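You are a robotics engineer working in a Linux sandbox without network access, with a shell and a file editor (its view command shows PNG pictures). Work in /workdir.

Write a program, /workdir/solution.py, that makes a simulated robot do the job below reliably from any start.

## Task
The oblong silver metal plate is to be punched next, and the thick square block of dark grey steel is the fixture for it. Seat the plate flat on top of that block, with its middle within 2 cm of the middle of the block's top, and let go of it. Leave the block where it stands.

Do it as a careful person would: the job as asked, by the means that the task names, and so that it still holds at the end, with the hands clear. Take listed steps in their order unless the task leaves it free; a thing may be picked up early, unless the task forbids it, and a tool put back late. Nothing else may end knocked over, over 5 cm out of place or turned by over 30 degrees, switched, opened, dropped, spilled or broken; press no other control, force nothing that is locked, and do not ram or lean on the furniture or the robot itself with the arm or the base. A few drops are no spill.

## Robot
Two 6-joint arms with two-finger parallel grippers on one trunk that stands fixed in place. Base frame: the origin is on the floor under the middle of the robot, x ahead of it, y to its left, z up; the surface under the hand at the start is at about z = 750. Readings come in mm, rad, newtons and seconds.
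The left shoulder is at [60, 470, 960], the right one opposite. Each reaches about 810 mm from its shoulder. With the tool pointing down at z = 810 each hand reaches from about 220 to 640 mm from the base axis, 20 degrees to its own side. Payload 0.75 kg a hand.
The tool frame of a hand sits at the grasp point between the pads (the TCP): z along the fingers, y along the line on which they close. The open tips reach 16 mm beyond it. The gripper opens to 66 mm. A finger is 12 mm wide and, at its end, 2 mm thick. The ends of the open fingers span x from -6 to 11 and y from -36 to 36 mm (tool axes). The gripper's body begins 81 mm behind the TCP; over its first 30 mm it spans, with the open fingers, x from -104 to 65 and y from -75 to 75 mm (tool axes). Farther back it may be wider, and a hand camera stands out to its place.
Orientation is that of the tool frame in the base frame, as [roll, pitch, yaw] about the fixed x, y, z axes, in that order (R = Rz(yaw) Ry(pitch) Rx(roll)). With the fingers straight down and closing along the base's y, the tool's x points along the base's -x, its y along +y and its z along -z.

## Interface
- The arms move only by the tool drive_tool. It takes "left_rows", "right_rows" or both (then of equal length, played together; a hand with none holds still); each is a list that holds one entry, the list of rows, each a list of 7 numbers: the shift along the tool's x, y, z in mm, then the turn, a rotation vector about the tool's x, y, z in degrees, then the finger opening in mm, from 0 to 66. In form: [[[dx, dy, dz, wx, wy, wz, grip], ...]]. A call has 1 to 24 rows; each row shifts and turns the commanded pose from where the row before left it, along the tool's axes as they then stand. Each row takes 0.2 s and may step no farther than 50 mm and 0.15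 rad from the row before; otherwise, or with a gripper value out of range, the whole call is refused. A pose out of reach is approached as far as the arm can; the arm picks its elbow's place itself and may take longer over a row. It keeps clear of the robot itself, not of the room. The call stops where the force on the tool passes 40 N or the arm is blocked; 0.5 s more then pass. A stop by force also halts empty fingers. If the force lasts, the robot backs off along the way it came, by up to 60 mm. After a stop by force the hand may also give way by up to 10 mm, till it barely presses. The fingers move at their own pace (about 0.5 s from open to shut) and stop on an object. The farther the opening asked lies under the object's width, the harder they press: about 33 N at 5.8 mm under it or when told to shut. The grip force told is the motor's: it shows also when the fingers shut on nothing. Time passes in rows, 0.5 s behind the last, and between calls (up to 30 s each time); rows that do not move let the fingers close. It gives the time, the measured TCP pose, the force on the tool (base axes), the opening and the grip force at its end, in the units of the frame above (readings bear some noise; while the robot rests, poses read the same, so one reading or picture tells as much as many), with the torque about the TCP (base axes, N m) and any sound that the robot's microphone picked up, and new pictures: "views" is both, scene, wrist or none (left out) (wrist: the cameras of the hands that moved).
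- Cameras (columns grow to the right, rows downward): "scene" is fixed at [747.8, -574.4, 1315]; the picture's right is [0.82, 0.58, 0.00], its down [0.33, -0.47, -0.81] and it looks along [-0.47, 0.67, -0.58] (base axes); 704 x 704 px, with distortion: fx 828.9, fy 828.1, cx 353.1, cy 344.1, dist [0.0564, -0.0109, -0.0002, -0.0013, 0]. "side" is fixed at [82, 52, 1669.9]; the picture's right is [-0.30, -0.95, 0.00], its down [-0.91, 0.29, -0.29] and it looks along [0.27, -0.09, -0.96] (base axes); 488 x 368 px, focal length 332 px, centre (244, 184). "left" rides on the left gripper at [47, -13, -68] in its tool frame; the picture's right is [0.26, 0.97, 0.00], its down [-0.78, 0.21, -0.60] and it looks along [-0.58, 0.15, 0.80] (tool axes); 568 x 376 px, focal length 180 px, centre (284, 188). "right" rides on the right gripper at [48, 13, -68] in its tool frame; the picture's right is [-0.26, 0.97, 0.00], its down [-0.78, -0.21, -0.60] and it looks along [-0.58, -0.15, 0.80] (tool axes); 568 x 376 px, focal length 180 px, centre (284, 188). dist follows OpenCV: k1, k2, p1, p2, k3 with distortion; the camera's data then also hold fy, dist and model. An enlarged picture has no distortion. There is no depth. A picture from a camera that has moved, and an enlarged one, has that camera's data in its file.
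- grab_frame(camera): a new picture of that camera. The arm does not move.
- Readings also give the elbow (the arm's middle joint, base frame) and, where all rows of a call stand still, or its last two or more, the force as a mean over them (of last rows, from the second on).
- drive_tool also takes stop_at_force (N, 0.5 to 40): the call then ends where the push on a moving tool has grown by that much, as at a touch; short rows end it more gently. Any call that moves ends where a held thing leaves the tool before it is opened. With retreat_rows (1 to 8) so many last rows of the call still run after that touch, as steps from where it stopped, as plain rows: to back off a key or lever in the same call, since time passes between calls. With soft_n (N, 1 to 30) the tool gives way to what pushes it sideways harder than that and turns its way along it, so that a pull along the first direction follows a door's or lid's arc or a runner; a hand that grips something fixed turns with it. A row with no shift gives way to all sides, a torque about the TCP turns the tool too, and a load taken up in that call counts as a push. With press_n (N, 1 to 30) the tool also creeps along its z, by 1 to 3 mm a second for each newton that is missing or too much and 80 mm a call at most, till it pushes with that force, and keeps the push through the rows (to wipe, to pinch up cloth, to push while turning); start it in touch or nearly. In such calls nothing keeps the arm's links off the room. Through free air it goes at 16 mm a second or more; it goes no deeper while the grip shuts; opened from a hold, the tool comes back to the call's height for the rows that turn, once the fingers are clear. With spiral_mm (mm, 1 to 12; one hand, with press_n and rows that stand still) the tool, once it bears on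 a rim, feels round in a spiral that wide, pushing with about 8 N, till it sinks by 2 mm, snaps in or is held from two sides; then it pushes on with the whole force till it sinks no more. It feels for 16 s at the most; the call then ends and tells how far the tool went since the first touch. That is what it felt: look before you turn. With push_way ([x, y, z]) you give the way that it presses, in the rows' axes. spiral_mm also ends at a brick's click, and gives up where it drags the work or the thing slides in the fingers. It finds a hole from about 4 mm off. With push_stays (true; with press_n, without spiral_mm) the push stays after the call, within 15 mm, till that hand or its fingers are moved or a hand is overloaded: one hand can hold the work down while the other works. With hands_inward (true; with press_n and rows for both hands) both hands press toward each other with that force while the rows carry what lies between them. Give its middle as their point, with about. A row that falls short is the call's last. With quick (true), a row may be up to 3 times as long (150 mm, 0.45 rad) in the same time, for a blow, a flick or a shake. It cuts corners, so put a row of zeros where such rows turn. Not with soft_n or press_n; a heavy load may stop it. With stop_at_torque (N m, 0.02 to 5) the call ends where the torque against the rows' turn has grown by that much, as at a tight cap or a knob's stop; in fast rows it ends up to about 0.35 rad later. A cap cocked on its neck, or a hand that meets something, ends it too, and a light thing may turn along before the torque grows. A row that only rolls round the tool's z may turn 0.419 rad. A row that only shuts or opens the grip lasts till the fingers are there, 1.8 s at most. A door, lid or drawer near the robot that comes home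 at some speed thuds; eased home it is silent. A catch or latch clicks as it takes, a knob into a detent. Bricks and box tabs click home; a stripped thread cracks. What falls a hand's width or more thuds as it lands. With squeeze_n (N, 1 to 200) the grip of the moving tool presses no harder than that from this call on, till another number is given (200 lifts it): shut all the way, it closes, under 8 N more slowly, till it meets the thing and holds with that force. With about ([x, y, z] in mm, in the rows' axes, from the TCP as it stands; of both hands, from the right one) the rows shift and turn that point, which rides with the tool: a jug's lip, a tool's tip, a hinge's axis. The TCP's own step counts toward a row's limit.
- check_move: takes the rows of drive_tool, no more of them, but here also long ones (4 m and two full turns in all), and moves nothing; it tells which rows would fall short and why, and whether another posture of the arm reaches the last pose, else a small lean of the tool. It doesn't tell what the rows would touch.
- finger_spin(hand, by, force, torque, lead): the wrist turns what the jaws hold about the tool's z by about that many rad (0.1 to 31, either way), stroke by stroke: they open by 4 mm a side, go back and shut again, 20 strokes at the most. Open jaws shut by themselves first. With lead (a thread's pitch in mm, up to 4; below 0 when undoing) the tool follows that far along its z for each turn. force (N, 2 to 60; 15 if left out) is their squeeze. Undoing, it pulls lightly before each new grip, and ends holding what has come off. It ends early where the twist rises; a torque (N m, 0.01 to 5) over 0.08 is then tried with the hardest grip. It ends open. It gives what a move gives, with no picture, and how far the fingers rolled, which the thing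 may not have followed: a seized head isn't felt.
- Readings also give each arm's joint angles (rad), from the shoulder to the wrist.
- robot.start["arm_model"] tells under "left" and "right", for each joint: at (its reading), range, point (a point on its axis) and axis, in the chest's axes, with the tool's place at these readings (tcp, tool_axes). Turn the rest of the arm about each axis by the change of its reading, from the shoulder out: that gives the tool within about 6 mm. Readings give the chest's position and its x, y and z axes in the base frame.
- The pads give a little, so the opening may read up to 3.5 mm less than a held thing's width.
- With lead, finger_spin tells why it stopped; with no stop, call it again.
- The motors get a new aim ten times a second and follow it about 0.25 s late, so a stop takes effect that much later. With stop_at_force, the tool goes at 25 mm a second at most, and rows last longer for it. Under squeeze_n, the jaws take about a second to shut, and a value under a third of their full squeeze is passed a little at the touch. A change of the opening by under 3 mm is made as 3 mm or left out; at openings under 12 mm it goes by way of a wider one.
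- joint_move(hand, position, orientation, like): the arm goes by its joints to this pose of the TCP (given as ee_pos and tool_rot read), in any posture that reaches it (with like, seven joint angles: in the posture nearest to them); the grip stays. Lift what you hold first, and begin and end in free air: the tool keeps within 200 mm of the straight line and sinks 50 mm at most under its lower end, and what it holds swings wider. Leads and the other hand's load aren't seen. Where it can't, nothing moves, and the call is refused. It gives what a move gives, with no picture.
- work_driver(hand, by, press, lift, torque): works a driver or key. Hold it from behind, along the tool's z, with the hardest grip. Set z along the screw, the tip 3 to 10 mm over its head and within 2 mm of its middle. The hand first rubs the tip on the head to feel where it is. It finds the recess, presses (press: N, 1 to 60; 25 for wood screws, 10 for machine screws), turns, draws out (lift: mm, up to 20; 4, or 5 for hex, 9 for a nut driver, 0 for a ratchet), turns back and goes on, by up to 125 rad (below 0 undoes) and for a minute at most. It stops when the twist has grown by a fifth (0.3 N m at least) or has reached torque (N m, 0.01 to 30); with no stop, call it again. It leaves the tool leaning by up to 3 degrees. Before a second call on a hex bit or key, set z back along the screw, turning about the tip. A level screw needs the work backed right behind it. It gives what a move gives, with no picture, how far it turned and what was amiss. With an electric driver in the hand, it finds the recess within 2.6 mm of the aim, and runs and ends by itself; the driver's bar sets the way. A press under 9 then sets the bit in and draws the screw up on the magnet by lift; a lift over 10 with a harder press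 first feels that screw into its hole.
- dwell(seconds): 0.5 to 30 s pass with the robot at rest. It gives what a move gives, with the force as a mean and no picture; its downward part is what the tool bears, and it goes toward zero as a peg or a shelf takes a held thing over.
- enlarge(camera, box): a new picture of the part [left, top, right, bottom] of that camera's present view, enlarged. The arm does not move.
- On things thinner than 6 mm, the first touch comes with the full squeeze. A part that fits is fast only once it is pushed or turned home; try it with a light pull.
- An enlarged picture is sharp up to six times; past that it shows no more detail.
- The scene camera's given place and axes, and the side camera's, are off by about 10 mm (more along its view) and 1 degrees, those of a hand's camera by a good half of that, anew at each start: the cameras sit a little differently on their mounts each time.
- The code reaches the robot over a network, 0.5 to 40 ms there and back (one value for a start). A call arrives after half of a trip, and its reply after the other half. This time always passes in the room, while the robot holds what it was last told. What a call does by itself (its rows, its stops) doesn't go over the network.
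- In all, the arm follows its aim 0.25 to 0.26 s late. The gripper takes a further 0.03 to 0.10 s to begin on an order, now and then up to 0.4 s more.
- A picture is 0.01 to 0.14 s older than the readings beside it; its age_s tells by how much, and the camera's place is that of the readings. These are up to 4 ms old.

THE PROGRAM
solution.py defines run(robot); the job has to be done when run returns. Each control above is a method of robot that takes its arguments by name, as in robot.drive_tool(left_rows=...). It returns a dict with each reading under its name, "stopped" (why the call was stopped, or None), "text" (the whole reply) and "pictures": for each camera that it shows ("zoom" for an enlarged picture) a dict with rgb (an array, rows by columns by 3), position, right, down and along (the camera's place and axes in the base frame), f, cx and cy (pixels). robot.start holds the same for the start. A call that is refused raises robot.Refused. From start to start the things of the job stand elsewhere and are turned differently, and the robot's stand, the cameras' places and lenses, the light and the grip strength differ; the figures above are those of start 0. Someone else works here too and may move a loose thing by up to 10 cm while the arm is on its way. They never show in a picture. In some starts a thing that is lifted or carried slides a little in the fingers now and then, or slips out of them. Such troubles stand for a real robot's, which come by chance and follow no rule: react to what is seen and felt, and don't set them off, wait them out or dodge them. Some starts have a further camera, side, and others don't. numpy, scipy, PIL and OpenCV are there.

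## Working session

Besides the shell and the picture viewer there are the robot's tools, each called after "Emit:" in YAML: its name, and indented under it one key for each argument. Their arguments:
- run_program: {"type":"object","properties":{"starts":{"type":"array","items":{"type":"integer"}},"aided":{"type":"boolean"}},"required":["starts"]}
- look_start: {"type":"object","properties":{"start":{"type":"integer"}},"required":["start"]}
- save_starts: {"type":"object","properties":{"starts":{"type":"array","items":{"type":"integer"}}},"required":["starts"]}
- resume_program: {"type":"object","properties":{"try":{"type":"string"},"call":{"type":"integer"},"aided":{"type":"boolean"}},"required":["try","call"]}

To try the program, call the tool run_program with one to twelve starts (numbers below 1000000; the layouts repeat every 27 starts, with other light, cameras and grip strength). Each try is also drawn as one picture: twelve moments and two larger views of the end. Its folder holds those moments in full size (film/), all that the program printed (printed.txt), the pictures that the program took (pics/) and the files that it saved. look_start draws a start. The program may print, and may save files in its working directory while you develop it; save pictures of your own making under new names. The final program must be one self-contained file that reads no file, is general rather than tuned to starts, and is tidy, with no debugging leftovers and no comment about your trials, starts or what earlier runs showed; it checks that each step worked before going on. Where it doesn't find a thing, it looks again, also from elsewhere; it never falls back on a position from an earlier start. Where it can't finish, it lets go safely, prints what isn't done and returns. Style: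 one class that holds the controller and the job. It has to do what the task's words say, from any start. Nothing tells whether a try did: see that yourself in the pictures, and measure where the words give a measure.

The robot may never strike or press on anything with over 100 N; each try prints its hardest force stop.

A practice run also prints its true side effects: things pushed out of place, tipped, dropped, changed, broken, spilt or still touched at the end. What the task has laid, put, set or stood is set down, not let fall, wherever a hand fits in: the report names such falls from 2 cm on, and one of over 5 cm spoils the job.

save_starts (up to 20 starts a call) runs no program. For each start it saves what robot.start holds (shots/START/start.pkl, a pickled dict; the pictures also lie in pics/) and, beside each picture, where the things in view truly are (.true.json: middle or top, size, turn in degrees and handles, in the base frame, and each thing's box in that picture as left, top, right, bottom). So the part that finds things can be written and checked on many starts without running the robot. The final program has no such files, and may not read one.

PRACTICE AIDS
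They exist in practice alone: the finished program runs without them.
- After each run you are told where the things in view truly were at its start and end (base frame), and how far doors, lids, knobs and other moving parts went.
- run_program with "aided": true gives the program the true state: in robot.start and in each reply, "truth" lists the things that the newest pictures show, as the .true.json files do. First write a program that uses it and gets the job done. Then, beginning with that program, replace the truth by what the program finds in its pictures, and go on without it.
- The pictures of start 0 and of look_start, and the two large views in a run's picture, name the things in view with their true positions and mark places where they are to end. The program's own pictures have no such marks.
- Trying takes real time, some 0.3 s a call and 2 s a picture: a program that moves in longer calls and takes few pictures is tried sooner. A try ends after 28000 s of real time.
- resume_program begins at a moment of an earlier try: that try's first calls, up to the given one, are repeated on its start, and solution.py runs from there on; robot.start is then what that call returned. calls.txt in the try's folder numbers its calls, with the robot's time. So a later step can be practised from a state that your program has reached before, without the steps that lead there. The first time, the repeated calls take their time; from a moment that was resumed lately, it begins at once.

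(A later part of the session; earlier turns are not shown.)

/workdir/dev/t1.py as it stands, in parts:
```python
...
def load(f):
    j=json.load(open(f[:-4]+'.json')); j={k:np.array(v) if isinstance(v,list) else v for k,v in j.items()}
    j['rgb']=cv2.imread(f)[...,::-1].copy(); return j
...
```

```bash
cd /workdir; cat runs/009_start7/printed.txt | cut -c1-200 | head -150; cat dev/t11.py dev/t2.py dev/list.py dev/showlog.py dev/mm.py; ls runs/009_start7 runs/009_start7/film
```

```text
shift [ 6.  -1.4  2. ] 0.41135143096603305
  mv [-1 -1  1  0 -1 -1] dq [-681. -431.  421.    0.   -3. -679.] e [  7. -15.   0. -13.   1.  12.] miss [-0.6  0.5  2.2] [-0.7 -0.8 -0.2] F [14.4, -1.0, 4.6]
  mv [-1  1  1  1 -1 -1] dq [ -191.   231.   128.   393.  -941. -1397.] e [-4. 11. 10.  6. -9. -9.] miss [0.1 1.4 3.4] [ 0.2 -0.2 -0.1] F [4.2, 4.4, 5.3]
p110 1.0 [579.76 -45.9  745.87] [144.41   2.05   1.23]
  mv [ 1  1 -1 -1 -1  1] dq [  43.  212. -176. -101.  -40.   96.] e [ 1. 10. -6. -1. -3.  0.] miss [0.3 0.2 1.4] [ 0.1 -0.2 -0.1] F [-18.9, -14.4, 4.0]
p0 1.0 [579.11 -43.63 747.24] [144.52   2.13   1.04]
  mv [ 1  1 -1 -1  1  1] dq [  15.  144. -191.  -35.   43.   48.] e [ 2.  8. -4.  3. -4. -7.] miss [-0.7 -0.7 -0.4] [-0.2  0.3 -0.2] F [-22.0, -17.7, 5.5]
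p10 1.0 [579.06 -43.52 748.2 ] [144.35   2.24   1.01]
   cr 0 [ 1.01 -0.38 -8.53] [ 0.2  -0.41  0.26] lag [ 2.  8. -4.  3. -4. -7.] [-22.0, -17.7, 5.5]
   cr 1 [-1.55 -0.43 -9.06] [-0.31  0.25 -0.27] lag [ 2. 11. -3. -9. -2.  8.] [-5.1, -3.1, 5.6]
   cr 2 [-0.88 -0.94 -5.94] [-0.16 -0.03 -0.31] lag [  1.  10.   0. -13.  -5.  12.] [-15.9, -11.6, 4.5]
   cr 3 [-0.42  0.03 -2.85] [-0.11  0.04  0.16] lag [ 1.  9.  1. -8. -3.  5.] [-5.8, -4.5, 5.6]
   cr 4 [-0.75  0.45 -2.25] [-0.17  0.15  0.19] lag [ 1. 10.  2. -7. -3.  2.] [-1.1, -1.0, 4.6]
   cr 5 [ 1.53 -0.34  0.  ] [ 0.41 -0.32 -0.13] lag [  1.   8.   2.  -4. -10.   2.] [-14.8, -11.1, 5.5]
   cr 6 [-1.11  0.32  0.  ] [-0.06  0.41 -0.19] lag [ 1.  8.  3. -9. -3. 11.] [2.8, 2.3, 4.4]
   cr 0 [-1.22  0.09 -5.56] [-0.06  0.41 -0.19] lag [ 1.  8.  3. -9. -3. 11.] [2.8, 2.3, 4.4]
   cr 1 [-1.24  0.24 -5.45] [-0.17  0.26  0.2 ] lag [ 1. 13.  2. -5. -2.  3.] [6.9, 4.7, 3.8]
   cr 2 [-0.37  0.32 -2.15] [-0.03  0.16  0.26] lag [ 0. 13.  2. -0. -1. -5.] [-9.3, -8.1, 6.6]
   cr 3 [-0.57  0.2  -2.15] [-0.07  0.19 -0.26] lag [ 2. 14.  2. -9. -2.  8.] [1.2, 1.1, 6.4]
   cr 4 [-0.61  0.2  -2.05] [-0.17  0.26 -0.15] lag [  2.  16.   3. -12.  -3.  13.] [-1.7, -2.0, 8.9]
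grip 0 39.3 32.8
shut 1.0 [578.51 -43.18 747.97] [144.38   2.13   1.04]
TRUE plate [583.0, -48.0, 753.0] 143.0 0 [751.0, 755.0] block [339.0, 137.0, 760.0] -49.0
tip in plate [-0.91  3.47 -3.65]
lift [ 7.91  6.26 42.61]
  mv [ 1  1 -1 -1  1  1] dq [ 572.   -8. -119. -589.  341. 1141.] e [-2. 10. -6. 13. -7. -2.] miss [-0.3 -1.4  0.9] [-0.6 -0.6  0. ] F [-9.9, -28.7, 1.1]
c8 1.0 0.92 B [339.07 140.31 765.75] [131.54   2.53  -2.57] rel [-5.81 12.44 46.79] [ 0.81 -1.77  8.5 ]
TRUE plate [333.0, 124.0, 815.0] 132.0 8 [809.0, 820.0] block [339.0, 137.0, 760.0] -49.0
far edge [-5.31 13.42 39.76]
  mv [ 1  1 -1 -1 -1  1] dq [ 19.  72. -26. -98. -46.  94.] e [  2.   3.   2.   2. -18.   5.] miss [ 1.3 -1.4 -0.8] [-0.6 -0.2 -0.1] F [-8.2, -26.0, 4.4]
c5 1.0 0.9 B [337.62 141.17 766.2 ] [131.7    2.6   -2.59] rel [-3.91  7.1  16.84] [-0.27  0.53  6.32]
TRUE plate [336.0, 129.0, 784.0] 131.0 5 [780.0, 789.0] block [339.0, 137.0, 760.0] -49.0
far edge [-4.06  7.82 10.56]
   cr 0 [ 3.2   3.68 -7.61] [0.59 0.11 0.31] lag [  2.   3.   2.   2. -18.   5.] [-8.2, -26.0, 4.4]
   cr 1 [-0.46  0.37 -8.57] [-0.68  0.5  -0.01] lag [  2.   7.   1.   7. -10.   2.] [-2.1, -7.5, 5.4]
   cr 2 [ 0.18  0.89 -5.98] [-0.45  0.4   0.05] lag [  1.   6.  -1.  11. -10.  -2.] [-5.5, -14.8, 4.4]
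   cr 3 [-0.17 -0.29 -3.02] [-0.64  0.39 -0.04] lag [ 1.  4. -1. 13. -6. -4.] [-2.2, -6.1, 2.8]
   cr 4 [-0.11 -0.83 -2.57] [-0.63  0.24 -0.22] lag [ 0.  6. -2. 13. -6. -3.] [-5.5, -15.3, 4.5]
   cr 5 [ 0.64 -0.35  0.  ] [-0.45  0.17 -0.27] lag [-0.  3. -2. 13. -6. -1.] [-7.8, -22.7, 3.7]
c3 1.0 0.85 B [337.36 141.53 765.01] [131.74   2.52  -1.31] rel [-0.23  5.04  8.87] [ 0.22 -0.2   4.36]
TRUE plate [336.0, 134.0, 776.0] 131.0 5 [772.0, 779.0] block [339.0, 137.0, 760.0] -49.0
far edge [-0.13  5.55  3.3 ]
   cr 0 [ 2.69 -0.18 -6.24] [-1.23  1.08 -0.29] lag [-0.  3. -2. 13. -6. -1.] [-7.8, -22.7, 3.7]
   cr 1 [ 2.82 -0.4  -3.38] [-1.22  0.93 -0.24] lag [-3.  5. -7. 16. -8. -2.] [-8.4, -24.2, 3.8]
   cr 2 [ 1.31 -0.98 -3.09] [-1.84  0.76 -0.26] lag [ -3.  10. -11.  14.  -3.  -2.] [-8.1, -21.7, 4.6]
   cr 3 [ 0.59 -0.6  -2.59] [-1.99  0.63 -0.1 ] lag [ -4.  13. -14.  14.  -2.  -5.] [-10.0, -25.7, 6.0]
   cr 4 [-0.95 -0.98 -2.76] [-2.17  0.69 -0.22] lag [ -3.  14. -12.  15.   1.  -4.] [-9.9, -27.0, 5.6]
   cr 5 [-1.7  -0.66 -2.64] [-1.91  0.55 -0.1 ] lag [-2. 11. -1. 10. -4.  0.] [-10.2, -27.9, 6.2]
   cr 6 [-1.77 -0.55 -2.64] [-1.91  0.55  0.02] lag [-2. 13. -2. 12.  2. -4.] [-0.5, 1.3, 6.3]
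c-2 1.0 0.81 B [337.09 141.27 765.07] [131.56   2.55  -1.34] rel [0.57 0.38 4.89] [ 0.12 -1.07  4.28]
TRUE plate [339.0, 137.0, 772.0] 131.0 5 [768.0, 776.0] block [339.0, 137.0, 760.0] -49.0
far edge [ 0.71  0.89 -0.65]
   cr 0 [ 2.94 -0.81 -2.24] [-1.93  0.58 -0.2 ] lag [-2. 13. -2. 12.  2. -4.] [-0.5, 1.3, 6.3]
   cr 1 [ 2.88 -0.89 -2.24] [-1.93  0.58 -0.2 ] lag [-4. 19. -9. 11. -1. -4.] [-5.8, -11.4, 7.3]
   cr 2 [ 1.66 -1.51 -2.19] [-2.01  0.66 -0.32] lag [-5. 20. -4.  8. -7.  1.] [-12.8, -31.2, 10.5]
   cr 3 [ 0.98 -1.68 -2.24] [-2.16  0.68 -0.38] lag [-7. 22. -6.  7. -6.  3.] [-7.8, -16.7, 9.5]
   cr 4 [ 0.27 -1.91 -2.44] [-2.16  0.68 -0.49] lag [-8. 25. -7.  6. -3.  4.] [-12.6, -29.3, 11.7]
   cr 5 [-1.3  -1.52 -2.4 ] [-1.94  0.73 -0.03] lag [ -8.  19.  11.   5. -15.   6.] [-12.9, -30.3, 11.7]
   cr 6 [-1.3  -1.59 -2.3 ] [-1.94  0.73 -0.2 ] lag [-9. 21.  7.  8. -7.  1.] [-0.8, 8.4, 11.5]
low 1.0 0.83 B [340.06 144.29 765.23] [131.31   2.7   -1.35] rel [0.71 0.34 4.84] [ 0.24 -1.08  4.16]
TRUE plate [341.0, 141.0, 772.0] 131.0 4 [768.0, 776.0] block [342.0, 140.0, 760.0] -49.0
grip 50 50.0 0.1
open 1.0 0.8 B [340.55 143.65 765.18] [132.01   2.43  -1.33] rel [0.86 0.51 3.76] [ 0.13 -0.05  3.29]
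TRUE plate [342.0, 140.0, 771.0] 131.0 3 [767.0, 774.0] block [342.0, 139.0, 760.0] -49.0
lift [ 5.48 -1.61  9.99]
  mv [ 1 -1  1 -1 -1  1] dq [  41. -164.  247. -137.  -94.  135.] e [  5. -37.   8.   2.  -6.   3.] miss [ 2.2 -1.7 -5.5] [-0.5 -0.1 -0.1] F [9.0, 26.7, -6.5]
after0 1.0 0.81 B [341.08 145.34 765.97] [132.37   2.72  -1.75] rel [0.77 0.55 3.99] [ 0.06 -0.5   3.63]
TRUE plate [342.0, 140.0, 771.0] 131.0 3 [767.0, 774.0] block [342.0, 139.0, 760.0] -49.0
grip 0 0.0 24.4
way [-0.14 -0.99]
  mv [-1  1 -1  1  1 -1] dq [ -18.  132. -183.   39.   28.  -60.] e [ -0.   9. -12.  10.   4.  -2.] miss [ 1.2 -1.9 -1. ] [-0.4 -0.3  0.1] F [-8.9, -29.0, 4.1]
   cr 0 [ 0.6   1.94 -6.95] [ 0.39  0.28 -0.14] lag [ -0.   9. -12.  10.   4.  -2.] [-8.9, -29.0, 4.1]
   cr 1 [-0.84  1.11 -5.95] [ 0.14  0.21 -0.14] lag [ 0.  6. -2.  9. -4.  4.] [-1.4, -1.2, 4.3]
   cr 2 [-1.63  0.23 -6.44] [-0.35  0.14 -0.06] lag [ 1.  9. -1. 11.  0.  0.] [0.6, 1.2, 4.3]
   cr 3 [-0.27  0.03 -4.02] [-0.14 -0.22 -0.01] lag [ 2.  8. -0.  5. -0.  5.] [-5.2, -16.0, 3.8]
   cr 4 [ 0.45  0.47 -1.62] [ 0.18 -0.3   0.02] lag [ 2.  8.  0. -0. -5. 11.] [-0.8, -4.7, 5.4]
   cr 5 [-0.5   1.58 -0.94] [0.04 0.11 0.27] lag [ 3.  8.  1.  8. -7.  3.] [-1.1, -6.8, 5.3]
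   cr 6 [-0.24  1.57  0.  ] [0.22 0.12 0.26] lag [ 3.  6.  1. 13. -9. -1.] [-4.3, -15.9, 5.0]
   cr 7 [-0.23  1.43  0.  ] [0.22 0.12 0.26] lag [  3.   5.   2.  16. -11.  -3.] [-2.8, -10.6, 4.5]
   cr 0 [-0.08  1.19 -4.53] [0.22 0.12 0.26] lag [  3.   5.   2.  16. -11.  -3.] [-2.8, -10.6, 4.5]
   cr 1 [-0.48 -1.68 -4.31] [-0.49 -0.31  0.03] lag [ 3.  8.  2.  6. -5. -2.] [0.6, 5.0, 4.2]
   cr 2 [-0.85 -1.95 -3.92] [-0.58 -0.08 -0.19] lag [ 3. 11. -0.  8.  2. -3.] [1.0, -0.2, 4.2]
   cr 3 [-0.66 -1.47 -3.03] [-0.35  0.14 -0.23] lag [ 2. 12.  1. 10.  1. -2.] [-3.1, -12.8, 5.2]
   cr 4 [-0.67 -1.44 -3.04] [-0.28  0.2  -0.27] lag [ 0. 14.  2. 13.  2. -2.] [-1.5, -5.1, 7.1]
press0 0.97 0.77 B [339.66 144.68 765.6 ] [132.52   2.52  -1.75] rel [0.39 0.53 3.69] [-0.15 -0.26  3.66]
TRUE plate [342.0, 139.0, 771.0] 131.0 3 [767.0, 774.0] block [342.0, 139.0, 760.0] -49.0
   cr 0 [ 2.53 -1.1  -0.38] [0. 0. 0.] lag [ 0. 14.  2. 13.  2. -2.] [-1.5, -5.1, 7.1]
   cr 1 [ 2.33 -1.06 -0.39] [ 0.02  0.18 -0.12] lag [-2. 16.  0. 13. -3.  1.] [-8.7, -23.8, 8.4]
   cr 2 [ 1.05 -1.33 -0.38] [-0.22  0.03 -0.05] lag [-4. 14.  5. 11. -7. -0.] [-7.9, -17.6, 8.6]
   cr 3 [ 0.45 -1.37 -0.28] [-0.36  0.05  0.05] lag [-4. 14.  4. 10. -5. -1.] [-4.7, -7.8, 7.9]
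   cr 4 [ 0.46 -1.41 -0.18] [-0.43 -0.01  0.04] lag [-5. 15.  4.  8. -4. -3.] [-8.8, -22.7, 9.1]
   cr 5 [ 0.44 -1.24 -0.18] [-0.36  0.05 -0.18] lag [-6. 15.  3.  7. -2. -1.] [-5.6, -10.9, 7.6]
   cr 6 [ 0.35 -1.13 -0.08] [-0.26  0.15 -0.3 ] lag [-7. 15.  3.  7. -1.  2.] [-8.1, -21.3, 9.2]
   cr 7 [ 0.1  -1.07 -0.09] [-0.34  0.23 -0.3 ] lag [-7. 15.  2.  8.  2.  3.] [-3.8, -2.7, 7.8]
   cr 8 [-0.34 -0.4  -0.19] [-0.16  0.17 -0.  ] lag [-8. 13.  8.  8. -4.  3.] [-4.9, -10.4, 7.0]
drag0 1.0 0.78 B [339.77 144.62 765.64] [132.58   2.38  -1.58] rel [0.24 0.26 3.72] [-0.3  -0.09  3.51]
TRUE plate [342.0, 140.0, 771.0] 131.0 3 [767.0, 774.0] block [342.0, 139.0, 760.0] -49.0
lift [ 3.61  0.38 11.6 ]
grip 60 60.0 0.1
  mv [ 1 -1  1 -1  1  1] dq [  31. -146.  193.  -25.   -7.   54.] e [  2. -34.  -1.  13.   6.  -5.] miss [ 1.  -2.3 -5.4] [-0.6 -0.4  0.1] F [8.8, 27.1, -6.7]
after1 1.0 0.79 B [341.76 145.14 765.77] [132.59   2.36  -1.93] rel [0.52 0.79 4.33] [-0.12 -0.16  3.81]
TRUE plate [342.0, 139.0, 771.0] 131.0 3 [767.0, 774.0] block [342.0, 139.0, 760.0] -49.0
grip 0 0.0 25.8
way [-0.04 -1.  ]
  mv [-1  1 -1  1  1 -1] dq [ -27.  128. -173.   40.    2.  -59.] e [-3.  6. -6. 15. -3. -6.] miss [ 0.3 -1.4 -1.4] [-0.5 -0.4  0.1] F [-8.4, -28.7, 4.5]
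   cr 0 [ 1.08  1.19 -6.2 ] [ 0.46  0.4  -0.13] lag [-3.  6. -6. 15. -3. -6.] [-8.4, -28.7, 4.5]
   cr 1 [ 1.01  1.05 -4.59] [ 0.58  0.27 -0.02] lag [-4.  6. -5. 15. -9. -1.] [-8.5, -23.2, 5.8]
   cr 2 [-1.48 -1.02 -5.29] [-0.52  0.26 -0.25] lag [-3.  9. -4. 16. -0. -4.] [-0.5, -0.7, 3.7]
   cr 3 [-0.87 -0.06 -2.16] [-0.48 -0.24  0.08] lag [-1.  7. -4. 10.  3. -4.] [-8.5, -21.2, 4.6]
   cr 4 [ 0.1   0.86 -0.06] [ 0.12 -0.23  0.14] lag [-0.  5. -1.  5. -4.  2.] [-8.5, -26.7, 4.2]
   cr 0 [ 0.27  0.65 -5.05] [ 0.12 -0.23  0.14] lag [-0.  5. -1.  5. -4.  2.] [-8.5, -26.7, 4.2]
   cr 1 [ 0.58  0.92 -3.15] [ 0.17 -0.35 -0.01] lag [ 0.  6.  0.  0. -9.  6.] [-6.2, -23.1, 4.7]
   cr 2 [-1.52  0.66 -3.87] [-0.44  0.11  0.23] lag [ 1.  8.  0. 10. -5. -4.] [-2.8, -5.3, 5.5]
   cr 3 [-2.69  0.2  -4.08] [-0.77  0.27  0.3 ] lag [  2.  10.   1.  17.   2. -13.] [2.5, 7.7, 5.2]
   cr 4 [-1.89  0.2  -2.78] [-0.38  0.24 -0.29] lag [ 3. 10.  2. 16.  4. -5.] [-3.4, -10.0, 5.6]
press1 1.0 0.8 B [339.54 144.83 765.3 ] [132.61   2.43  -1.61] rel [0.16 0.3  3.69] [-0.2  -0.18  3.57]
TRUE plate [342.0, 139.0, 771.0] 131.0 3 [767.0, 774.0] block [342.0, 139.0, 760.0] -49.0
   cr 0 [ 2.8  -0.64 -0.4 ] [0. 0. 0.] lag [ 3. 10.  2. 16.  4. -5.] [-3.4, -10.0, 5.6]
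   cr 1 [ 2.83 -0.62 -0.39] [ 0.14 -0.02 -0.1 ] lag [ 1. 12.  1. 11. -3.  2.] [-5.9, -20.8, 6.8]
   cr 2 [ 1.66 -1.2   0.  ] [-0.19  0.14 -0.15] lag [-0. 12.  2. 10. -4.  3.] [-1.6, -4.4, 7.0]
   cr 3 [ 1.52 -1.35  0.  ] [-0.19  0.14 -0.15] lag [-2. 11.  0. 12. -5.  2.] [-5.7, -13.7, 7.3]
   cr 4 [ 1.03 -1.39  0.  ] [-0.39 -0.05 -0.14] lag [-3. 10.  3.  6. -6.  6.] [-10.2, -26.6, 7.7]
   cr 5 [ 0.67 -1.2   0.  ] [-0.42 -0.08 -0.11] lag [-3. 11.  2.  2. -5.  8.] [-6.5, -18.1, 7.9]
   cr 6 [ 0.25 -0.91  0.  ] [-0.39 -0.05  0.04] lag [-4. 10.  5.  2. -7.  5.] [-9.3, -26.5, 7.6]
   cr 7 [ 0.17 -0.84  0.  ] [-0.39 -0.05  0.04] lag [-4. 10.  4.  2. -6.  3.] [-4.2, -10.2, 6.2]
   cr 8 [ 0.1  -0.77  0.  ] [-0.39 -0.05  0.04] lag [-5. 10.  4.  1. -5.  1.] [-7.2, -19.5, 6.5]
drag1 1.0 0.84 B [339.58 144.62 765.4 ] [132.48   2.56  -1.7 ] rel [0.17 0.39 2.46] [-0.11 -0.25  0.26]
TRUE plate [342.0, 139.0, 770.0] 131.0 0 [767.0, 772.0] block [342.0, 139.0, 760.0] -49.0
lift [ 4.74  1.72 12.72]
grip 60 60.0 0.0
  mv [ 1 -1  1 -1  1  1] dq [  39. -143.  184.  -22.   11.   53.] e [  5. -35.   2.  11.   4.  -2.] miss [ 2.9 -2.8 -5.4] [-0.6 -0.4 -0.1] F [8.4, 28.0, -7.2]
after2 1.0 0.81 B [341.58 145.14 765.87] [132.48   2.28  -2.01] rel [0.53 0.91 3.13] [-0.01 -0.09  0.46]
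TRUE plate [342.0, 139.0, 770.0] 131.0 0 [767.0, 772.0] block [342.0, 139.0, 760.0] -49.0
grip 0 0.0 25.9
way [-0.19 -0.98]
  mv [-1  1 -1  1  1 -1] dq [ -27.  123. -165.   49.   -2.  -62.] e [-3.  9. -9. 13. -3. -5.] miss [ 0.4 -1.7 -0.1] [-0.5 -0.4  0. ] F [-9.1, -27.8, 2.8]
   cr 0 [ 1.33  1.47 -8.8 ] [ 0.46  0.37 -0.08] lag [-3.  9. -9. 13. -3. -5.] [-9.1, -27.8, 2.8]
   cr 1 [ 0.55  2.07 -5.9 ] [ 0.47  0.3  -0.  ] lag [ -2.   7.  -6.  13. -10.   0.] [-9.6, -26.8, 5.6]
   cr 2 [-1.12 -0.18 -5.89] [-0.27  0.24 -0.29] lag [-1.  9. -6. 14. -2.  2.] [-6.5, -16.2, 5.5]
   cr 3 [ 0.29 -0.17 -2.76] [-0.15 -0.36  0.15] lag [-1.  7. -4.  6. -5.  2.] [-9.2, -29.2, 3.9]
   cr 4 [ 0.56 -0.05  0.  ] [ 0.03 -0.42  0.16] lag [-1.  4.  0.  1. -9.  5.] [-9.0, -27.6, 5.5]
   cr 0 [ 0.73 -0.25 -4.95] [ 0.03 -0.42  0.16] lag [-1.  4.  0.  1. -9.  5.] [-9.0, -27.6, 5.5]
   cr 1 [-1.67 -0.58 -6.57] [-0.68  0.02  0.16] lag [-1.  8.  1.  9. -4. -6.] [0.9, 6.0, 4.2]
   cr 2 [-1.57 -0.31 -4.47] [-0.5   0.03  0.15] lag [-0.  7.  1. 11. -2. -9.] [-3.1, -8.3, 4.3]
   cr 3 [-1.61  0.57 -3.88] [-0.44  0.09  0.22] lag [  1.   9.   1.  15.  -0. -14.] [0.2, -0.9, 4.0]
   cr 4 [-0.91  1.29 -2.69] [ 0.12  0.28 -0.16] lag [ 2.  9.  2. 16. -4. -6.] [-1.5, -5.0, 5.7]
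press2 1.0 0.84 B [339.34 144.87 765.52] [132.57   2.53  -1.72] rel [0.12 0.44 2.48] [-0.18 -0.28  0.28]
TRUE plate [342.0, 139.0, 770.0] 131.0 0 [767.0, 772.0] block [342.0, 139.0, 760.0] -49.0
   cr 0 [ 2.88 -0.95 -0.37] [0. 0. 0.] lag [ 2.  9.  2. 16. -4. -6.] [-1.5, -5.0, 5.7]
   cr 1 [ 2.78 -0.84 -0.28] [ 0.09  0.17 -0.14] lag [ -0.  11.   1.  14. -10.  -1.] [-6.6, -20.9, 9.0]
import pickle,time,sys
exec(open('dev/sol.py').read())
np.set_printoptions(precision=2, suppress=True, linewidth=200)
def eul(T): return np.degrees(Rotation.from_matrix(T[:3,:3]).as_euler('ZYX'))
for run in('006','007','009'):
  for l in pickle.load(open(f'runs/{run}_start7/log.pkl','rb')):
    if l['tag'][0]=='f' or l['tag']=='b150': continue
    pic=l['pic']; tb=l['truth']['steel punching block']; tp=l['truth']['oblong blank backup plate']; P=None; t=time.time()
    line=f"{run} {l['tag']:7s}"
    if l['tag'] not in('sb','b80'):
        P=fit_plate(pic,level(*tp['centre'][:2],tp['centre'][2]-3,np.radians(tp['yaw']+93)),30)
        line+=f' P {P[:3,3]} {eul(P)}' if P is not None else ' P None'
    line+=f' {time.time()-t:.2f}'
    if l['tag'] not in('sp','shut','down','lifted') and not(l['tag'][0]=='p' and l['tag'][1]!='r'):
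        B=fit_block(pic,level(*tb['centre'][:2],768,np.radians(131)),16,P)
        line+=f' B {B[:3,3]} {eul(B)}' if B is not None else ' B None'
        if P is not None and B is not None: D=relative(B,P); line+=f' rel {D[:3,3]} {tilt_of(D):.1f} ({tp["tilt"]})'
    print(line,f' {time.time()-t:.2f}')
exec(open('dev/t1.py').read().split("if __name__")[0])
import sys
for s in range(40):
    st=pickle.load(open(f'shots/{s}/start.pkl','rb'))
    th={t['name']:t for t in json.load(open(f'shots/{s}/pics/000_scene.true.json'))['things']}
    P=np.array(th['oblong blank backup plate']['centre']); B=np.array(th['steel punching block']['centre'])
    line=f'{s:2d}'
    for cam in('scene','side'):
        pic=st['pictures'][cam]; t=time.time()
        for X,c in((P,plate_candidates(pic,(450,0),620,755)),(B,block_candidates(pic,(450,0),620,770))):
            d=[np.linalg.norm(T[:2,3]-X[:2]) for _,T in c]; k=int(np.argmin(d))
            line+=f' | rank {k:2d} d {d[k]:4.0f} sc {c[k][0]:.2f} oth {c[0 if k else 1][0]:.2f}'
    print(line,round(time.time()-t,1))
import pickle, json, glob, os
for s in sorted(int(x) for x in os.listdir('shots')):
    st=pickle.load(open(f'shots/{s}/start.pkl','rb'))
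    th={}
    seen={}
    for f in glob.glob(f'shots/{s}/pics/*.true.json'):
        for t in json.load(open(f))['things']:
            th[t['name']]=t
            seen.setdefault(t['name'],[]).append(f.split('_')[-1][:2]+('B' if 'box' in t else ''))
    p=th.get('oblong blank backup plate'); b=th.get('steel punching block'); se=th.get('punching block seat')
    print(s, list(st['pictures']), 'P',p and (p['centre'],p['size'],p['yaw'],p['tilt']),seen.get('oblong blank backup plate'),'B',b and (b['centre'],b['size'],b['yaw']),seen.get('steel punching block'), se and (se['size'],se['yaw'],se['top'][2]))
st=pickle.load(open(f'shots/0/start.pkl','rb'))
for k,v in st.items():
    if k!='pictures': print(k,v)
print({k:(v if k!='rgb' else v.shape) for k,v in st['pictures']['scene'].items()})
import sys,pickle,cv2,numpy as np
sys.path.insert(0,'/workdir/dev')
from mont import mont
log=pickle.load(open(sys.argv[1]+'/log.pkl','rb')); ims=[]
for l in log:
    if l['tag'] in sys.argv[2:]:
        im=np.ascontiguousarray(l['pic']['rgb'][...,::-1])
        if im.shape[0]>400: im=cv2.resize(im,(376,376),interpolation=cv2.INTER_AREA)
        cv2.putText(im,l['tag'],(5,16),0,0.6,(0,255,255),2); ims.append(im)
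cv2.imwrite('dev/m1.png',mont(ims,3))
import sys,cv2
sys.path.insert(0,'/workdir/dev')
from mont import mont
out=sys.argv[1]; sc=float(sys.argv[2]); cols=int(sys.argv[3])
ims=[]
for f in sys.argv[4:]:
    im=cv2.imread(f); im=cv2.resize(im,None,fx=sc,fy=sc,interpolation=cv2.INTER_AREA)
    cv2.putText(im,f.split('/')[-1][:-4],(5,16),0,0.5,(0,255,255),1)
    ims.append(im)
cv2.imwrite(out,mont(ims,cols))
runs/009_start7:
calls.txt
film
film.png
log.pkl
pics
printed.txt
solution.py

runs/009_start7/film:
00_0s.png
01_13s.png
02_27s.png
03_32s.png
04_44s.png
05_54s.png
06_65s.png
07_76s.png
08_87s.png
09_93s.png
10_105s.png
11_111s.png
```

View /workdir/start0/pics/000_scene.png

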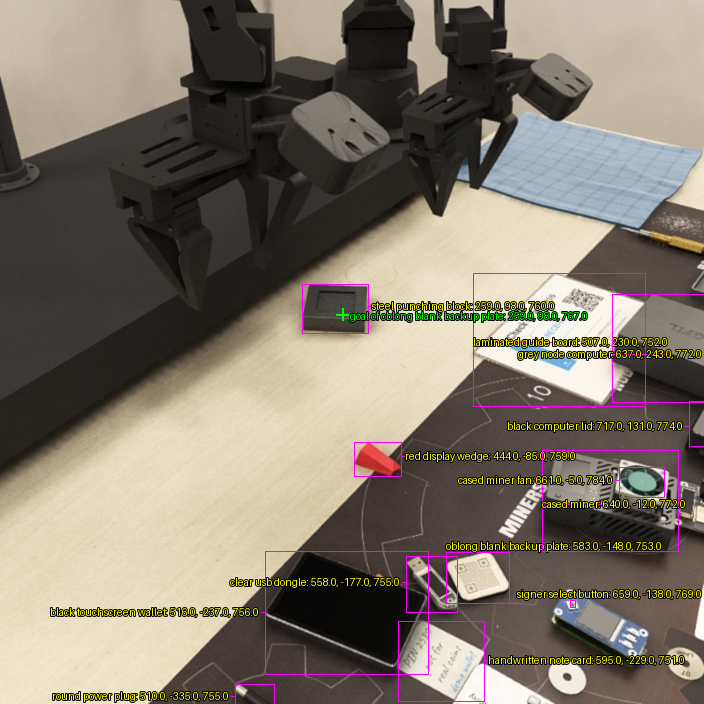

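```bash
cd /workdir; python3 - <<'E'
import pickle, json, glob, os, numpy as np
for s in range(40):
    st=pickle.load(open(f'shots/{s}/start.pkl','rb'))
    th={}
    for f in glob.glob(f'shots/{s}/pics/*.true.json'):
        for t in json.load(open(f))['things']: th[t['name']]=t
    p=th['oblong blank backup plate']; b=th['steel punching block']
    d=lambda c,sg: round(float(np.hypot(c[0]-60,c[1]-470*sg)))
    print(s, len(st['pictures']), 'P',p['centre'][:2],p['yaw'],'dL',d(p['centre'],1),'dR',d(p['centre'],-1),'B',b['centre'][:2],b['yaw'],'dL',d(b['centre'],1),'dR',d(b['centre'],-1), np.round(st['left_ee_pos']),np.round(st['right_ee_pos']))
st=pickle.load(open(f'shots/0/start.pkl','rb'))
print(st['arm_model'])
print(st.keys())
for t in json.load(open('shots/0/pics/000_side.true.json'))['things']: print(t['name'],t.get('centre'),t.get('size'),t.get('yaw'))
E
```

```text
0 4 P [583.0, -148.0] 143.0 dL 810 dR 614 B [259.0, 98.0] -148.0 dL 422 dR 602 [404. 108. 955.] [ 398. -208. 1010.]
1 4 P [583.0, -148.0] 143.0 dL 810 dR 614 B [272.0, -141.0] -51.0 dL 647 dR 391 [289.  -3. 949.] [ 432. -392. 1018.]
2 4 P [583.0, -48.0] 143.0 dL 736 dR 672 B [321.0, 43.0] -123.0 dL 500 dR 576 [336. 111. 988.] [ 330. -127. 1046.]
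3 4 P [583.0, -98.0] 143.0 dL 772 dR 642 B [314.0, 145.0] 21.0 dL 412 dR 665 [ 317.  158. 1049.] [ 416. -768.  982.]
4 4 P [583.0, -98.0] 143.0 dL 772 dR 642 B [268.0, 124.0] -86.0 dL 404 dR 629 [ 334.  117. 1041.] [ 333. -708.  979.]
5 4 P [633.0, -148.0] 143.0 dL 843 dR 657 B [309.0, 83.0] -20.0 dL 460 dR 606 [ 339.  103. 1014.] [ 369. -196. 1016.]
6 4 P [583.0, -98.0] 143.0 dL 772 dR 642 B [290.0, 101.0] 84.0 dL 435 dR 616 [383. 166. 960.] [ 327. -716.  997.]
7 4 P [583.0, -48.0] 143.0 dL 736 dR 672 B [339.0, 137.0] -49.0 dL 434 dR 668 [410. 187. 954.] [ 394. -138.  976.]
8 4 P [583.0, -48.0] 143.0 dL 736 dR 672 B [244.0, 152.0] 153.0 dL 367 dR 649 [ 365.  204. 1025.] [ 330. -128. 1005.]
9 4 P [583.0, -148.0] 143.0 dL 810 dR 614 B [352.0, 33.0] -80.0 dL 526 dR 582 [390. 149. 951.] [ 372. -192. 1003.]
10 4 P [633.0, -148.0] 143.0 dL 843 dR 657 B [357.0, -11.0] 73.0 dL 565 dR 547 [396. 134. 944.] [ 335. -250. 1036.]
11 4 P [583.0, -148.0] 143.0 dL 810 dR 614 B [267.0, 12.0] -146.0 dL 503 dR 525 [ 340.   97. 1007.] [ 349. -231. 1016.]
12 4 P [583.0, -198.0] 143.0 dL 848 dR 590 B [294.0, 79.0] -30.0 dL 456 dR 597 [ 338.  104. 1017.] [ 351. -228. 1050.]
13 4 P [583.0, -98.0] 143.0 dL 772 dR 642 B [344.0, 147.0] -46.0 dL 430 dR 679 [378. 177. 968.] [ 377. -180.  973.]
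14 4 P [633.0, -148.0] 143.0 dL 843 dR 657 B [273.0, -3.0] -133.0 dL 519 dR 513 [410.  83. 954.] [ 359. -214.  965.]
15 4 P [583.0, -98.0] 143.0 dL 772 dR 642 B [242.0, 86.0] -53.0 dL 425 dR 585 [336. 111. 976.] [ 363. -207.  978.]
16 4 P [583.0, -148.0] 143.0 dL 810 dR 614 B [312.0, 35.0] 91.0 dL 503 dR 564 [399. 126. 968.] [ 341. -242. 1040.]
17 4 P [482.0, 343.0] -172.0 dL 441 dR 916 B [252.0, 151.0] -56.0 dL 372 dR 650 [269. 418. 972.] [286.  41. 918.]
18 4 P [583.0, -98.0] 143.0 dL 772 dR 642 B [351.0, 120.0] 173.0 dL 455 dR 658 [ 326.  139. 1040.] [ 331. -710.  984.]
19 4 P [583.0, -98.0] 143.0 dL 772 dR 642 B [305.0, 111.0] -118.0 dL 435 dR 631 [ 330.  131. 1049.] [ 328. -711.  935.]
20 4 P [583.0, -98.0] 143.0 dL 772 dR 642 B [367.0, 87.0] 37.0 dL 491 dR 636 [ 331.  126. 1049.] [ 405. -203.  944.]
21 4 P [633.0, -148.0] 143.0 dL 843 dR 657 B [384.0, 79.0] -156.0 dL 508 dR 637 [ 340.  100. 1027.] [ 454. -233.  947.]
22 4 P [633.0, -148.0] 143.0 dL 843 dR 657 B [359.0, -27.0] -94.0 dL 580 dR 534 [ 349.   59. 1020.] [ 430. -259.  965.]
23 4 P [633.0, -148.0] 143.0 dL 843 dR 657 B [316.0, -6.0] -6.0 dL 540 dR 530 [335. 113. 993.] [ 438. -319. 1008.]
24 4 P [583.0, -148.0] 143.0 dL 810 dR 614 B [356.0, -33.0] -49.0 dL 584 dR 528 [344.  85. 998.] [ 359. -215. 1044.]
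25 4 P [583.0, -148.0] 143.0 dL 810 dR 614 B [399.0, 68.0] 177.0 dL 526 dR 636 [400. 123. 952.] [ 316. -160. 1035.]
26 4 P [633.0, -148.0] 143.0 dL 843 dR 657 B [309.0, 119.0] -20.0 dL 430 dR 639 [ 279.   79. 1049.] [ 314. -164. 1039.]
27 4 P [583.0, -148.0] 143.0 dL 810 dR 614 B [259.0, 98.0] -148.0 dL 422 dR 602 [382. 169. 942.] [ 388. -219.  962.]
28 4 P [583.0, -148.0] 143.0 dL 810 dR 614 B [272.0, -141.0] -51.0 dL 647 dR 391 [ 290.   15. 1050.] [ 378. -306.  953.]
29 4 P [583.0, -48.0] 143.0 dL 736 dR 672 B [321.0, 43.0] -123.0 dL 500 dR 576 [ 325.  141. 1009.] [ 371. -194. 1032.]
30 4 P [583.0, -98.0] 143.0 dL 772 dR 642 B [314.0, 145.0] 21.0 dL 412 dR 665 [ 314.  164. 1050.] [ 416. -768.  922.]
31 4 P [583.0, -98.0] 143.0 dL 772 dR 642 B [268.0, 124.0] -86.0 dL 404 dR 629 [ 404.  219. 1013.] [ 386. -162.  978.]
32 4 P [633.0, -148.0] 143.0 dL 843 dR 657 B [309.0, 83.0] -20.0 dL 460 dR 606 [ 326.  139. 1049.] [ 363. -207. 1045.]
33 4 P [583.0, -98.0] 143.0 dL 772 dR 642 B [290.0, 101.0] 84.0 dL 435 dR 616 [371. 193. 979.] [ 327. -715.  982.]
34 4 P [583.0, -48.0] 143.0 dL 736 dR 672 B [339.0, 137.0] -49.0 dL 434 dR 668 [379. 178. 976.] [ 337. -109.  988.]
35 4 P [583.0, -48.0] 143.0 dL 736 dR 672 B [244.0, 152.0] 153.0 dL 367 dR 649 [447. 314. 980.] [ 353. -680.  956.]
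36 4 P [583.0, -148.0] 143.0 dL 810 dR 614 B [352.0, 33.0] -80.0 dL 526 dR 582 [ 336.  113. 1033.] [ 372. -190. 1001.]
37 4 P [633.0, -148.0] 143.0 dL 843 dR 657 B [357.0, -11.0] 73.0 dL 565 dR 547 [ 338.  102. 1037.] [ 357. -272. 1042.]
38 4 P [583.0, -148.0] 143.0 dL 810 dR 614 B [267.0, 12.0] -146.0 dL 503 dR 525 [407.  94. 951.] [ 424. -270.  952.]
39 4 P [583.0, -198.0] 143.0 dL 848 dR 590 B [294.0, 79.0] -30.0 dL 456 dR 597 [ 347.   72. 1011.] [ 374. -252.  965.]
{'left': {'at': [0.81071, 0.53372, 0.0, 1.14912, 0.00175, 1.47149, 0.81001], 'range': [[-3.05433, 3.05433], [-1.81514, 1.22173], [0.0, 0.0], [0.03491, 3.10669], [-3.05433, 3.05433], [-1.8326, 2.19911], [-3.05433, 3.05433]], 'point': [[60.0, 470.0, -48.0], [60.0, 470.0, 0.0], [60.0, 470.0, 0.0], [200.5, 322.2, 228.0], [337.4, 178.2, 205.6], [405.9, 106.1, 194.4], [404.8, 107.0, 89.7]], 'axis': [[0.0, 0.0, -1.0], [0.7248, 0.689, 0.0], [0.0, 0.0, 0.0], [0.7248, 0.689, 0.0], [-0.6847, 0.7202, 0.1119], [0.7246, 0.6891, -0.0016], [0.0101, -0.0082, 0.9999]], 'slides': [False, False, False, False, False, False, False], 'tcp': [403.9, 107.8, -5.3], 'tool_axes': [[-1.0, -0.0003, 0.0093], [-0.0002, 1.0, 0.0082], [-0.0093, 0.0082, -0.9999]]}, 'right': {'at': [0.65851, 0.24522, 0.0, 1.41616, -0.0007, 1.49069, 0.65694], 'range': [[-3.05433, 3.05433], [-1.81514, 1.22173], [0.0, 0.0], [0.03491, 3.10669], [-3.05433, 3.05433], [-1.8326, 2.19911], [-3.05433, 3.05433]], 'point': [[60.0, -470.0, -48.1], [60.0, -470.0, 0.0], [60.0, -470.0, 0.0], [163.3, -390.1, 276.6], [320.8, -268.2, 258.5], [399.6, -207.2, 249.4], [398.8, -208.0, 144.7]], 'axis': [[0.0, 0.0, 1.0], [-0.612, 0.7909, 0.0], [0.0, 0.0, 0.0], [-0.612, 0.7909, 0.0], [0.7876, 0.6095, -0.0905], [-0.612, 0.7908, -0.0007], [-0.0079, -0.007, -0.9999]], 'slides': [False,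 False, False, False, False, False, False], 'tcp': [398.1, -208.6, 49.7], 'tool_axes': [[-1.0, -0.0009, 0.0071], [-0.0009, 1.0, -0.007], [-0.0071, -0.007, -1.0]]}}
dict_keys(['stopped', 'text', 'time', 'left_ee_pos', 'left_tool_rot', 'left_ft_force', 'left_ft_torque', 'left_opening', 'left_finger_force', 'left_joint angles', 'left_elbow', 'right_ee_pos', 'right_tool_rot', 'right_ft_force', 'right_ft_torque', 'right_opening', 'right_finger_force', 'right_joint angles', 'right_elbow', 'chest position', 'chest axes', 'pictures', 'arm_model'])
oblong blank backup plate [583.0, -148.0, 753.0] [40.0, 42.0, 4.0] 143.0
punching block seat None [42.0, 42.0] -58.0
steel punching block [259.0, 98.0, 760.0] [72.0, 72.0, 20.0] -148.0
laminated guide board [507.0, 230.0, 752.0] [155.0, 217.0, 2.0] 180.0
touchscreen wallet side button [481.0, -207.0, 757.0] None None
red display wedge [444.0, -85.0, 759.0] [40.0, 26.0, 16.0] -180.0
black touchscreen wallet [516.0, -237.0, 756.0] [109.0, 69.0, 11.0] -169.0
orange opening pick [527.0, -204.0, 751.0] [25.0, 24.0, 1.0] 176.0
clear usb dongle [558.0, -177.0, 755.0] [17.0, 9.0, 54.0] 69.0
round power plug [510.0, -335.0, 755.0] [9.0, 9.0, 37.0] 90.0
grey node computer [637.0, 243.0, 772.0] [146.0, 100.0, 40.0] 178.0
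cased miner [640.0, -12.0, 772.0] [105.0, 64.0, 42.0] -165.0
cased miner fan [661.0, -5.0, 784.0] None None
handwritten note card [595.0, -229.0, 751.0] [53.0, 46.0, 0.0] -176.0
black computer lid [717.0, 131.0, 774.0] [94.0, 64.0, 9.0] -180.0
signer select button [659.0, -138.0, 769.0] None None
```

```bash
cd /workdir; cat dev/kin.py; cat runs/009_start7/calls.txt | head -20
```

```text
J6=[0,1,3,4,5,6]
def hom(R,p):
    T=np.eye(4); T[:3,:3]=R; T[:3,3]=p; return T
class Arm:
    def __init__(s,start,h):
        m=start['arm_model'][h]; s.h=h
        s.q0=np.array(m['at'])[J6]; s.lim=np.array(m['range'])[J6]
        s.pt=np.array(m['point'])[J6]+start['chest position']; s.ax=np.array(m['axis'])[J6]; s.ax/=np.linalg.norm(s.ax,axis=1)[:,None]
        s.T0=hom(Rot.from_matrix(np.array(m['tool_axes']).T).as_matrix(),np.array(m['tcp'])+start['chest position'])
    def fk(s,q,jac=False):
        T=np.eye(4); A=[];Pp=[]
        Rs=Rot.from_rotvec(s.ax*(q-s.q0)[:,None]).as_matrix()
        for a,p,R in zip(s.ax,s.pt,Rs):
            A.append(T[:3,:3]@a); Pp.append(T[:3,:3]@p+T[:3,3])
            T=T@hom(R,p-R@p)
        T=T@s.T0
        if jac:
            A=np.array(A); return T,np.vstack([np.cross(A,T[:3,3]-np.array(Pp)).T,A.T])
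        return T
    def ik(s,T,q):
        q=np.array(q,float)
        for i in range(60):
            F,J=s.fk(q,True)
            e=np.r_[T[:3,3]-F[:3,3],Rot.from_matrix(T[:3,:3]@F[:3,:3].T).as_rotvec()]
            if np.abs(e[:3]).max()<1e-3 and np.abs(e[3:]).max()<1e-5: return q
            d=np.linalg.solve(J,e); q+=d*min(1,0.3/np.abs(d).max())
        return None
class C(B):
    def __init__(s,robot):
        super().__init__(robot)
        s.arm={h:Arm(robot.start,h) for h in('left','right')}
        s.qc={h:s.arm[h].q0.copy() for h in s.arm}
        s.log=[]
    def q(s,h):
        p,R=s.pose(h); return s.arm[h].ik(hom(R,p),np.array(s.o[h+'_joint angles'])[J6])
    def send(s,h,qs,tag='',**k):
        a=s.arm[h]; rows=[]; T=a.fk(s.qc[h])
        for q in qs:
            T2=a.fk(q); D=np.linalg.inv(T)@T2; T=T2
            rows.append([*map(float,D[:3,3]),*map(float,np.degrees(Rot.from_matrix(D[:3,:3]).as_rotvec())),float(s.grip[h])])
        s.drive(h,rows,**k); s.qc[h]=np.array(qs[-1])
        q=s.q(h); T,J=a.fk(q,True)
        tau=J.T@np.r_[np.array(s.o[h+'_ft_force'])/1000,s.o[h+'_ft_torque']]
        s.log.append(dict(tag=tag,h=h,qc=s.qc[h].copy(),q=q,tau=tau,o={k:v for k,v in s.o.items() if k not in('pictures','text','truth')}))
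        print(tag,'e',(s.qc[h]-q)*1000,'q',q*1000,'tau',tau,s.o['stopped'])
    def jmove(s,h,qt,tag='',**k):
        a=s.arm[h]; q0=s.qc[h]
        for n in range(1,25):
            qs=[q0+(qt-q0)*i/n for i in range(n+1)]; Ts=[a.fk(q) for q in qs]
            if all(np.linalg.norm(A[:3,3]-B_[:3,3])<45 and Rot.from_matrix(A[:3,:3].T@B_[:3,:3]).magnitude()<0.14 for A,B_ in zip(Ts,Ts[1:])): break
        s.send(h,qs[1:],tag,**k)
    def pmove(s,h,p,R,tag='',**k):
        q=s.arm[h].ik(hom(R,p),s.qc[h]); s.jmove(h,q,tag,**k)
    def note(s,pic,name):
        s.log.append(dict(tag=name,pic=pic,truth=dict(s.truth)))
1 3.2 s drive_tool
2 6.3 s drive_tool
3 6.4 s enlarge
4 10.6 s drive_tool
5 10.6 s enlarge
6 12.6 s drive_tool
7 12.6 s enlarge
8 13.4 s drive_tool
9 14.2 s drive_tool
10 14.9 s drive_tool
11 15.7 s drive_tool
12 16.6 s drive_tool
13 17.4 s drive_tool
14 18.1 s drive_tool
15 18.9 s drive_tool
16 19.6 s drive_tool
17 20.4 s drive_tool
18 21.5 s drive_tool
19 21.6 s enlarge
20 22.9 s drive_tool
```

```bash
cd /workdir; python3 - <<'E'
import pickle, json, glob, os, numpy as np
names={}
for s in range(27):
    for f in glob.glob(f'shots/{s}/pics/*.true.json'):
        for t in json.load(open(f))['things']: names.setdefault(t['name'],{})[s]=t
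for n,d in names.items():
    s=min(d); t=d[s]
    if t.get('size'): print(n,len(d),s,t.get('centre'),t.get('size'),t.get('yaw'), '| 17:',d[17].get('centre') if 17 in d else None)
E
python3 dev/mm.py dev/m1.png 1.0 2 shots/17/pics/000_scene.png shots/2/pics/000_scene.png; cat dev/mont.py
```

```text
oblong blank backup plate 27 0 [583.0, -148.0, 753.0] [40.0, 42.0, 4.0] 143.0 | 17: [482.0, 343.0, 753.0]
punching block seat 27 0 None [42.0, 42.0] -58.0 | 17: None
steel punching block 27 0 [259.0, 98.0, 760.0] [72.0, 72.0, 20.0] -148.0 | 17: [252.0, 151.0, 760.0]
laminated guide board 24 0 [507.0, 230.0, 752.0] [155.0, 217.0, 2.0] 180.0 | 17: [161.0, 557.0, 752.0]
red display wedge 27 0 [444.0, -85.0, 759.0] [40.0, 26.0, 16.0] -180.0 | 17: [338.0, 289.0, 759.0]
black touchscreen wallet 22 0 [516.0, -237.0, 756.0] [109.0, 69.0, 11.0] -169.0 | 17: [497.0, 233.0, 756.0]
orange opening pick 22 0 [527.0, -204.0, 751.0] [25.0, 24.0, 1.0] 176.0 | 17: [481.0, 264.0, 751.0]
clear usb dongle 22 0 [558.0, -177.0, 755.0] [17.0, 9.0, 54.0] 69.0 | 17: [484.0, 305.0, 755.0]
round power plug 21 0 [510.0, -335.0, 755.0] [9.0, 9.0, 37.0] 90.0 | 17: None
grey node computer 15 0 [637.0, 243.0, 772.0] [146.0, 100.0, 40.0] 178.0 | 17: [244.0, 657.0, 772.0]
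cased miner 18 0 [640.0, -12.0, 772.0] [105.0, 64.0, 42.0] -165.0 | 17: [426.0, 479.0, 772.0]
handwritten note card 19 0 [595.0, -229.0, 751.0] [53.0, 46.0, 0.0] -176.0 | 17: None
black computer lid 8 0 [717.0, 131.0, 774.0] [94.0, 64.0, 9.0] -180.0 | 17: [380.0, 635.0, 774.0]
white charging plug 7 1 [511.0, -535.0, 754.0] [11.0, 6.0, 34.0] 90.0 | 17: None
chip card reader 6 1 [500.0, -616.0, 771.0] [76.0, 68.0, 40.0] 180.0 | 17: None
blue signer board 2 2 [682.0, -39.0, 759.0] [66.0, 29.0, 16.0] 179.0 | 17: None
rubber stamp 5 3 [460.0, -680.0, 790.0] [62.0, 32.0, 78.0] -90.0 | 17: None
ink pad 5 3 [463.0, -815.0, 759.0] [110.0, 71.0, 16.0] -90.0 | 17: None
spray bottle 5 3 [210.0, -825.0, 885.0] [111.0, 58.0, 270.0] -90.0 | 17: None
voucher card 4 3 [615.0, -710.0, 751.0] [70.0, 100.0, 0.0] -180.0 | 17: None
teal chip card 4 3 [620.0, -580.0, 753.0] [54.0, 86.0, 1.0] 180.0 | 17: None
blue card tray 4 3 [620.0, -580.0, 756.0] [76.0, 104.0, 10.0] -180.0 | 17: None
black mini computer 3 16 [718.0, 130.0, 762.0] [93.0, 62.0, 22.0] -180.0 | 17: [380.0, 635.0, 762.0]
bare miner board 2 17 [459.0, 582.0, 769.0] [97.0, 57.0, 36.0] -122.0 | 17: [459.0, 582.0, 769.0]
clear keypad wallet 3 20 [684.0, -208.0, 759.0] [120.0, 75.0, 16.0] -178.0 | 17: None
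plain washer 2 20 [678.0, -138.0, 752.0] [26.0, 26.0, 2.0] 180.0 | 17: None
import pickle, sys, numpy as np, cv2
def mont(ims, cols):
    h=max(i.shape[0] for i in ims); w=max(i.shape[1] for i in ims)
    rows=(len(ims)+cols-1)//cols
    M=np.zeros((rows*h,cols*w,3),np.uint8)
    for k,i in enumerate(ims):
        M[k//cols*h:k//cols*h+i.shape[0],k%cols*w:k%cols*w+i.shape[1]]=i
    return M
if __name__=='__main__':
    cam=sys.argv[1]; out=sys.argv[2]; sc=float(sys.argv[3]); cols=int(sys.argv[4])
    ims=[]
    for s in sys.argv[5:]:
        st=pickle.load(open(f'shots/{s}/start.pkl','rb'))
        im=np.ascontiguousarray(st['pictures'][cam]['rgb'][...,::-1])
        im=cv2.resize(im,None,fx=sc,fy=sc,interpolation=cv2.INTER_AREA)
        cv2.putText(im,s,(5,20),0,0.7,(0,255,255),2)
        ims.append(im)
    cv2.imwrite(out,mont(ims,cols))
```

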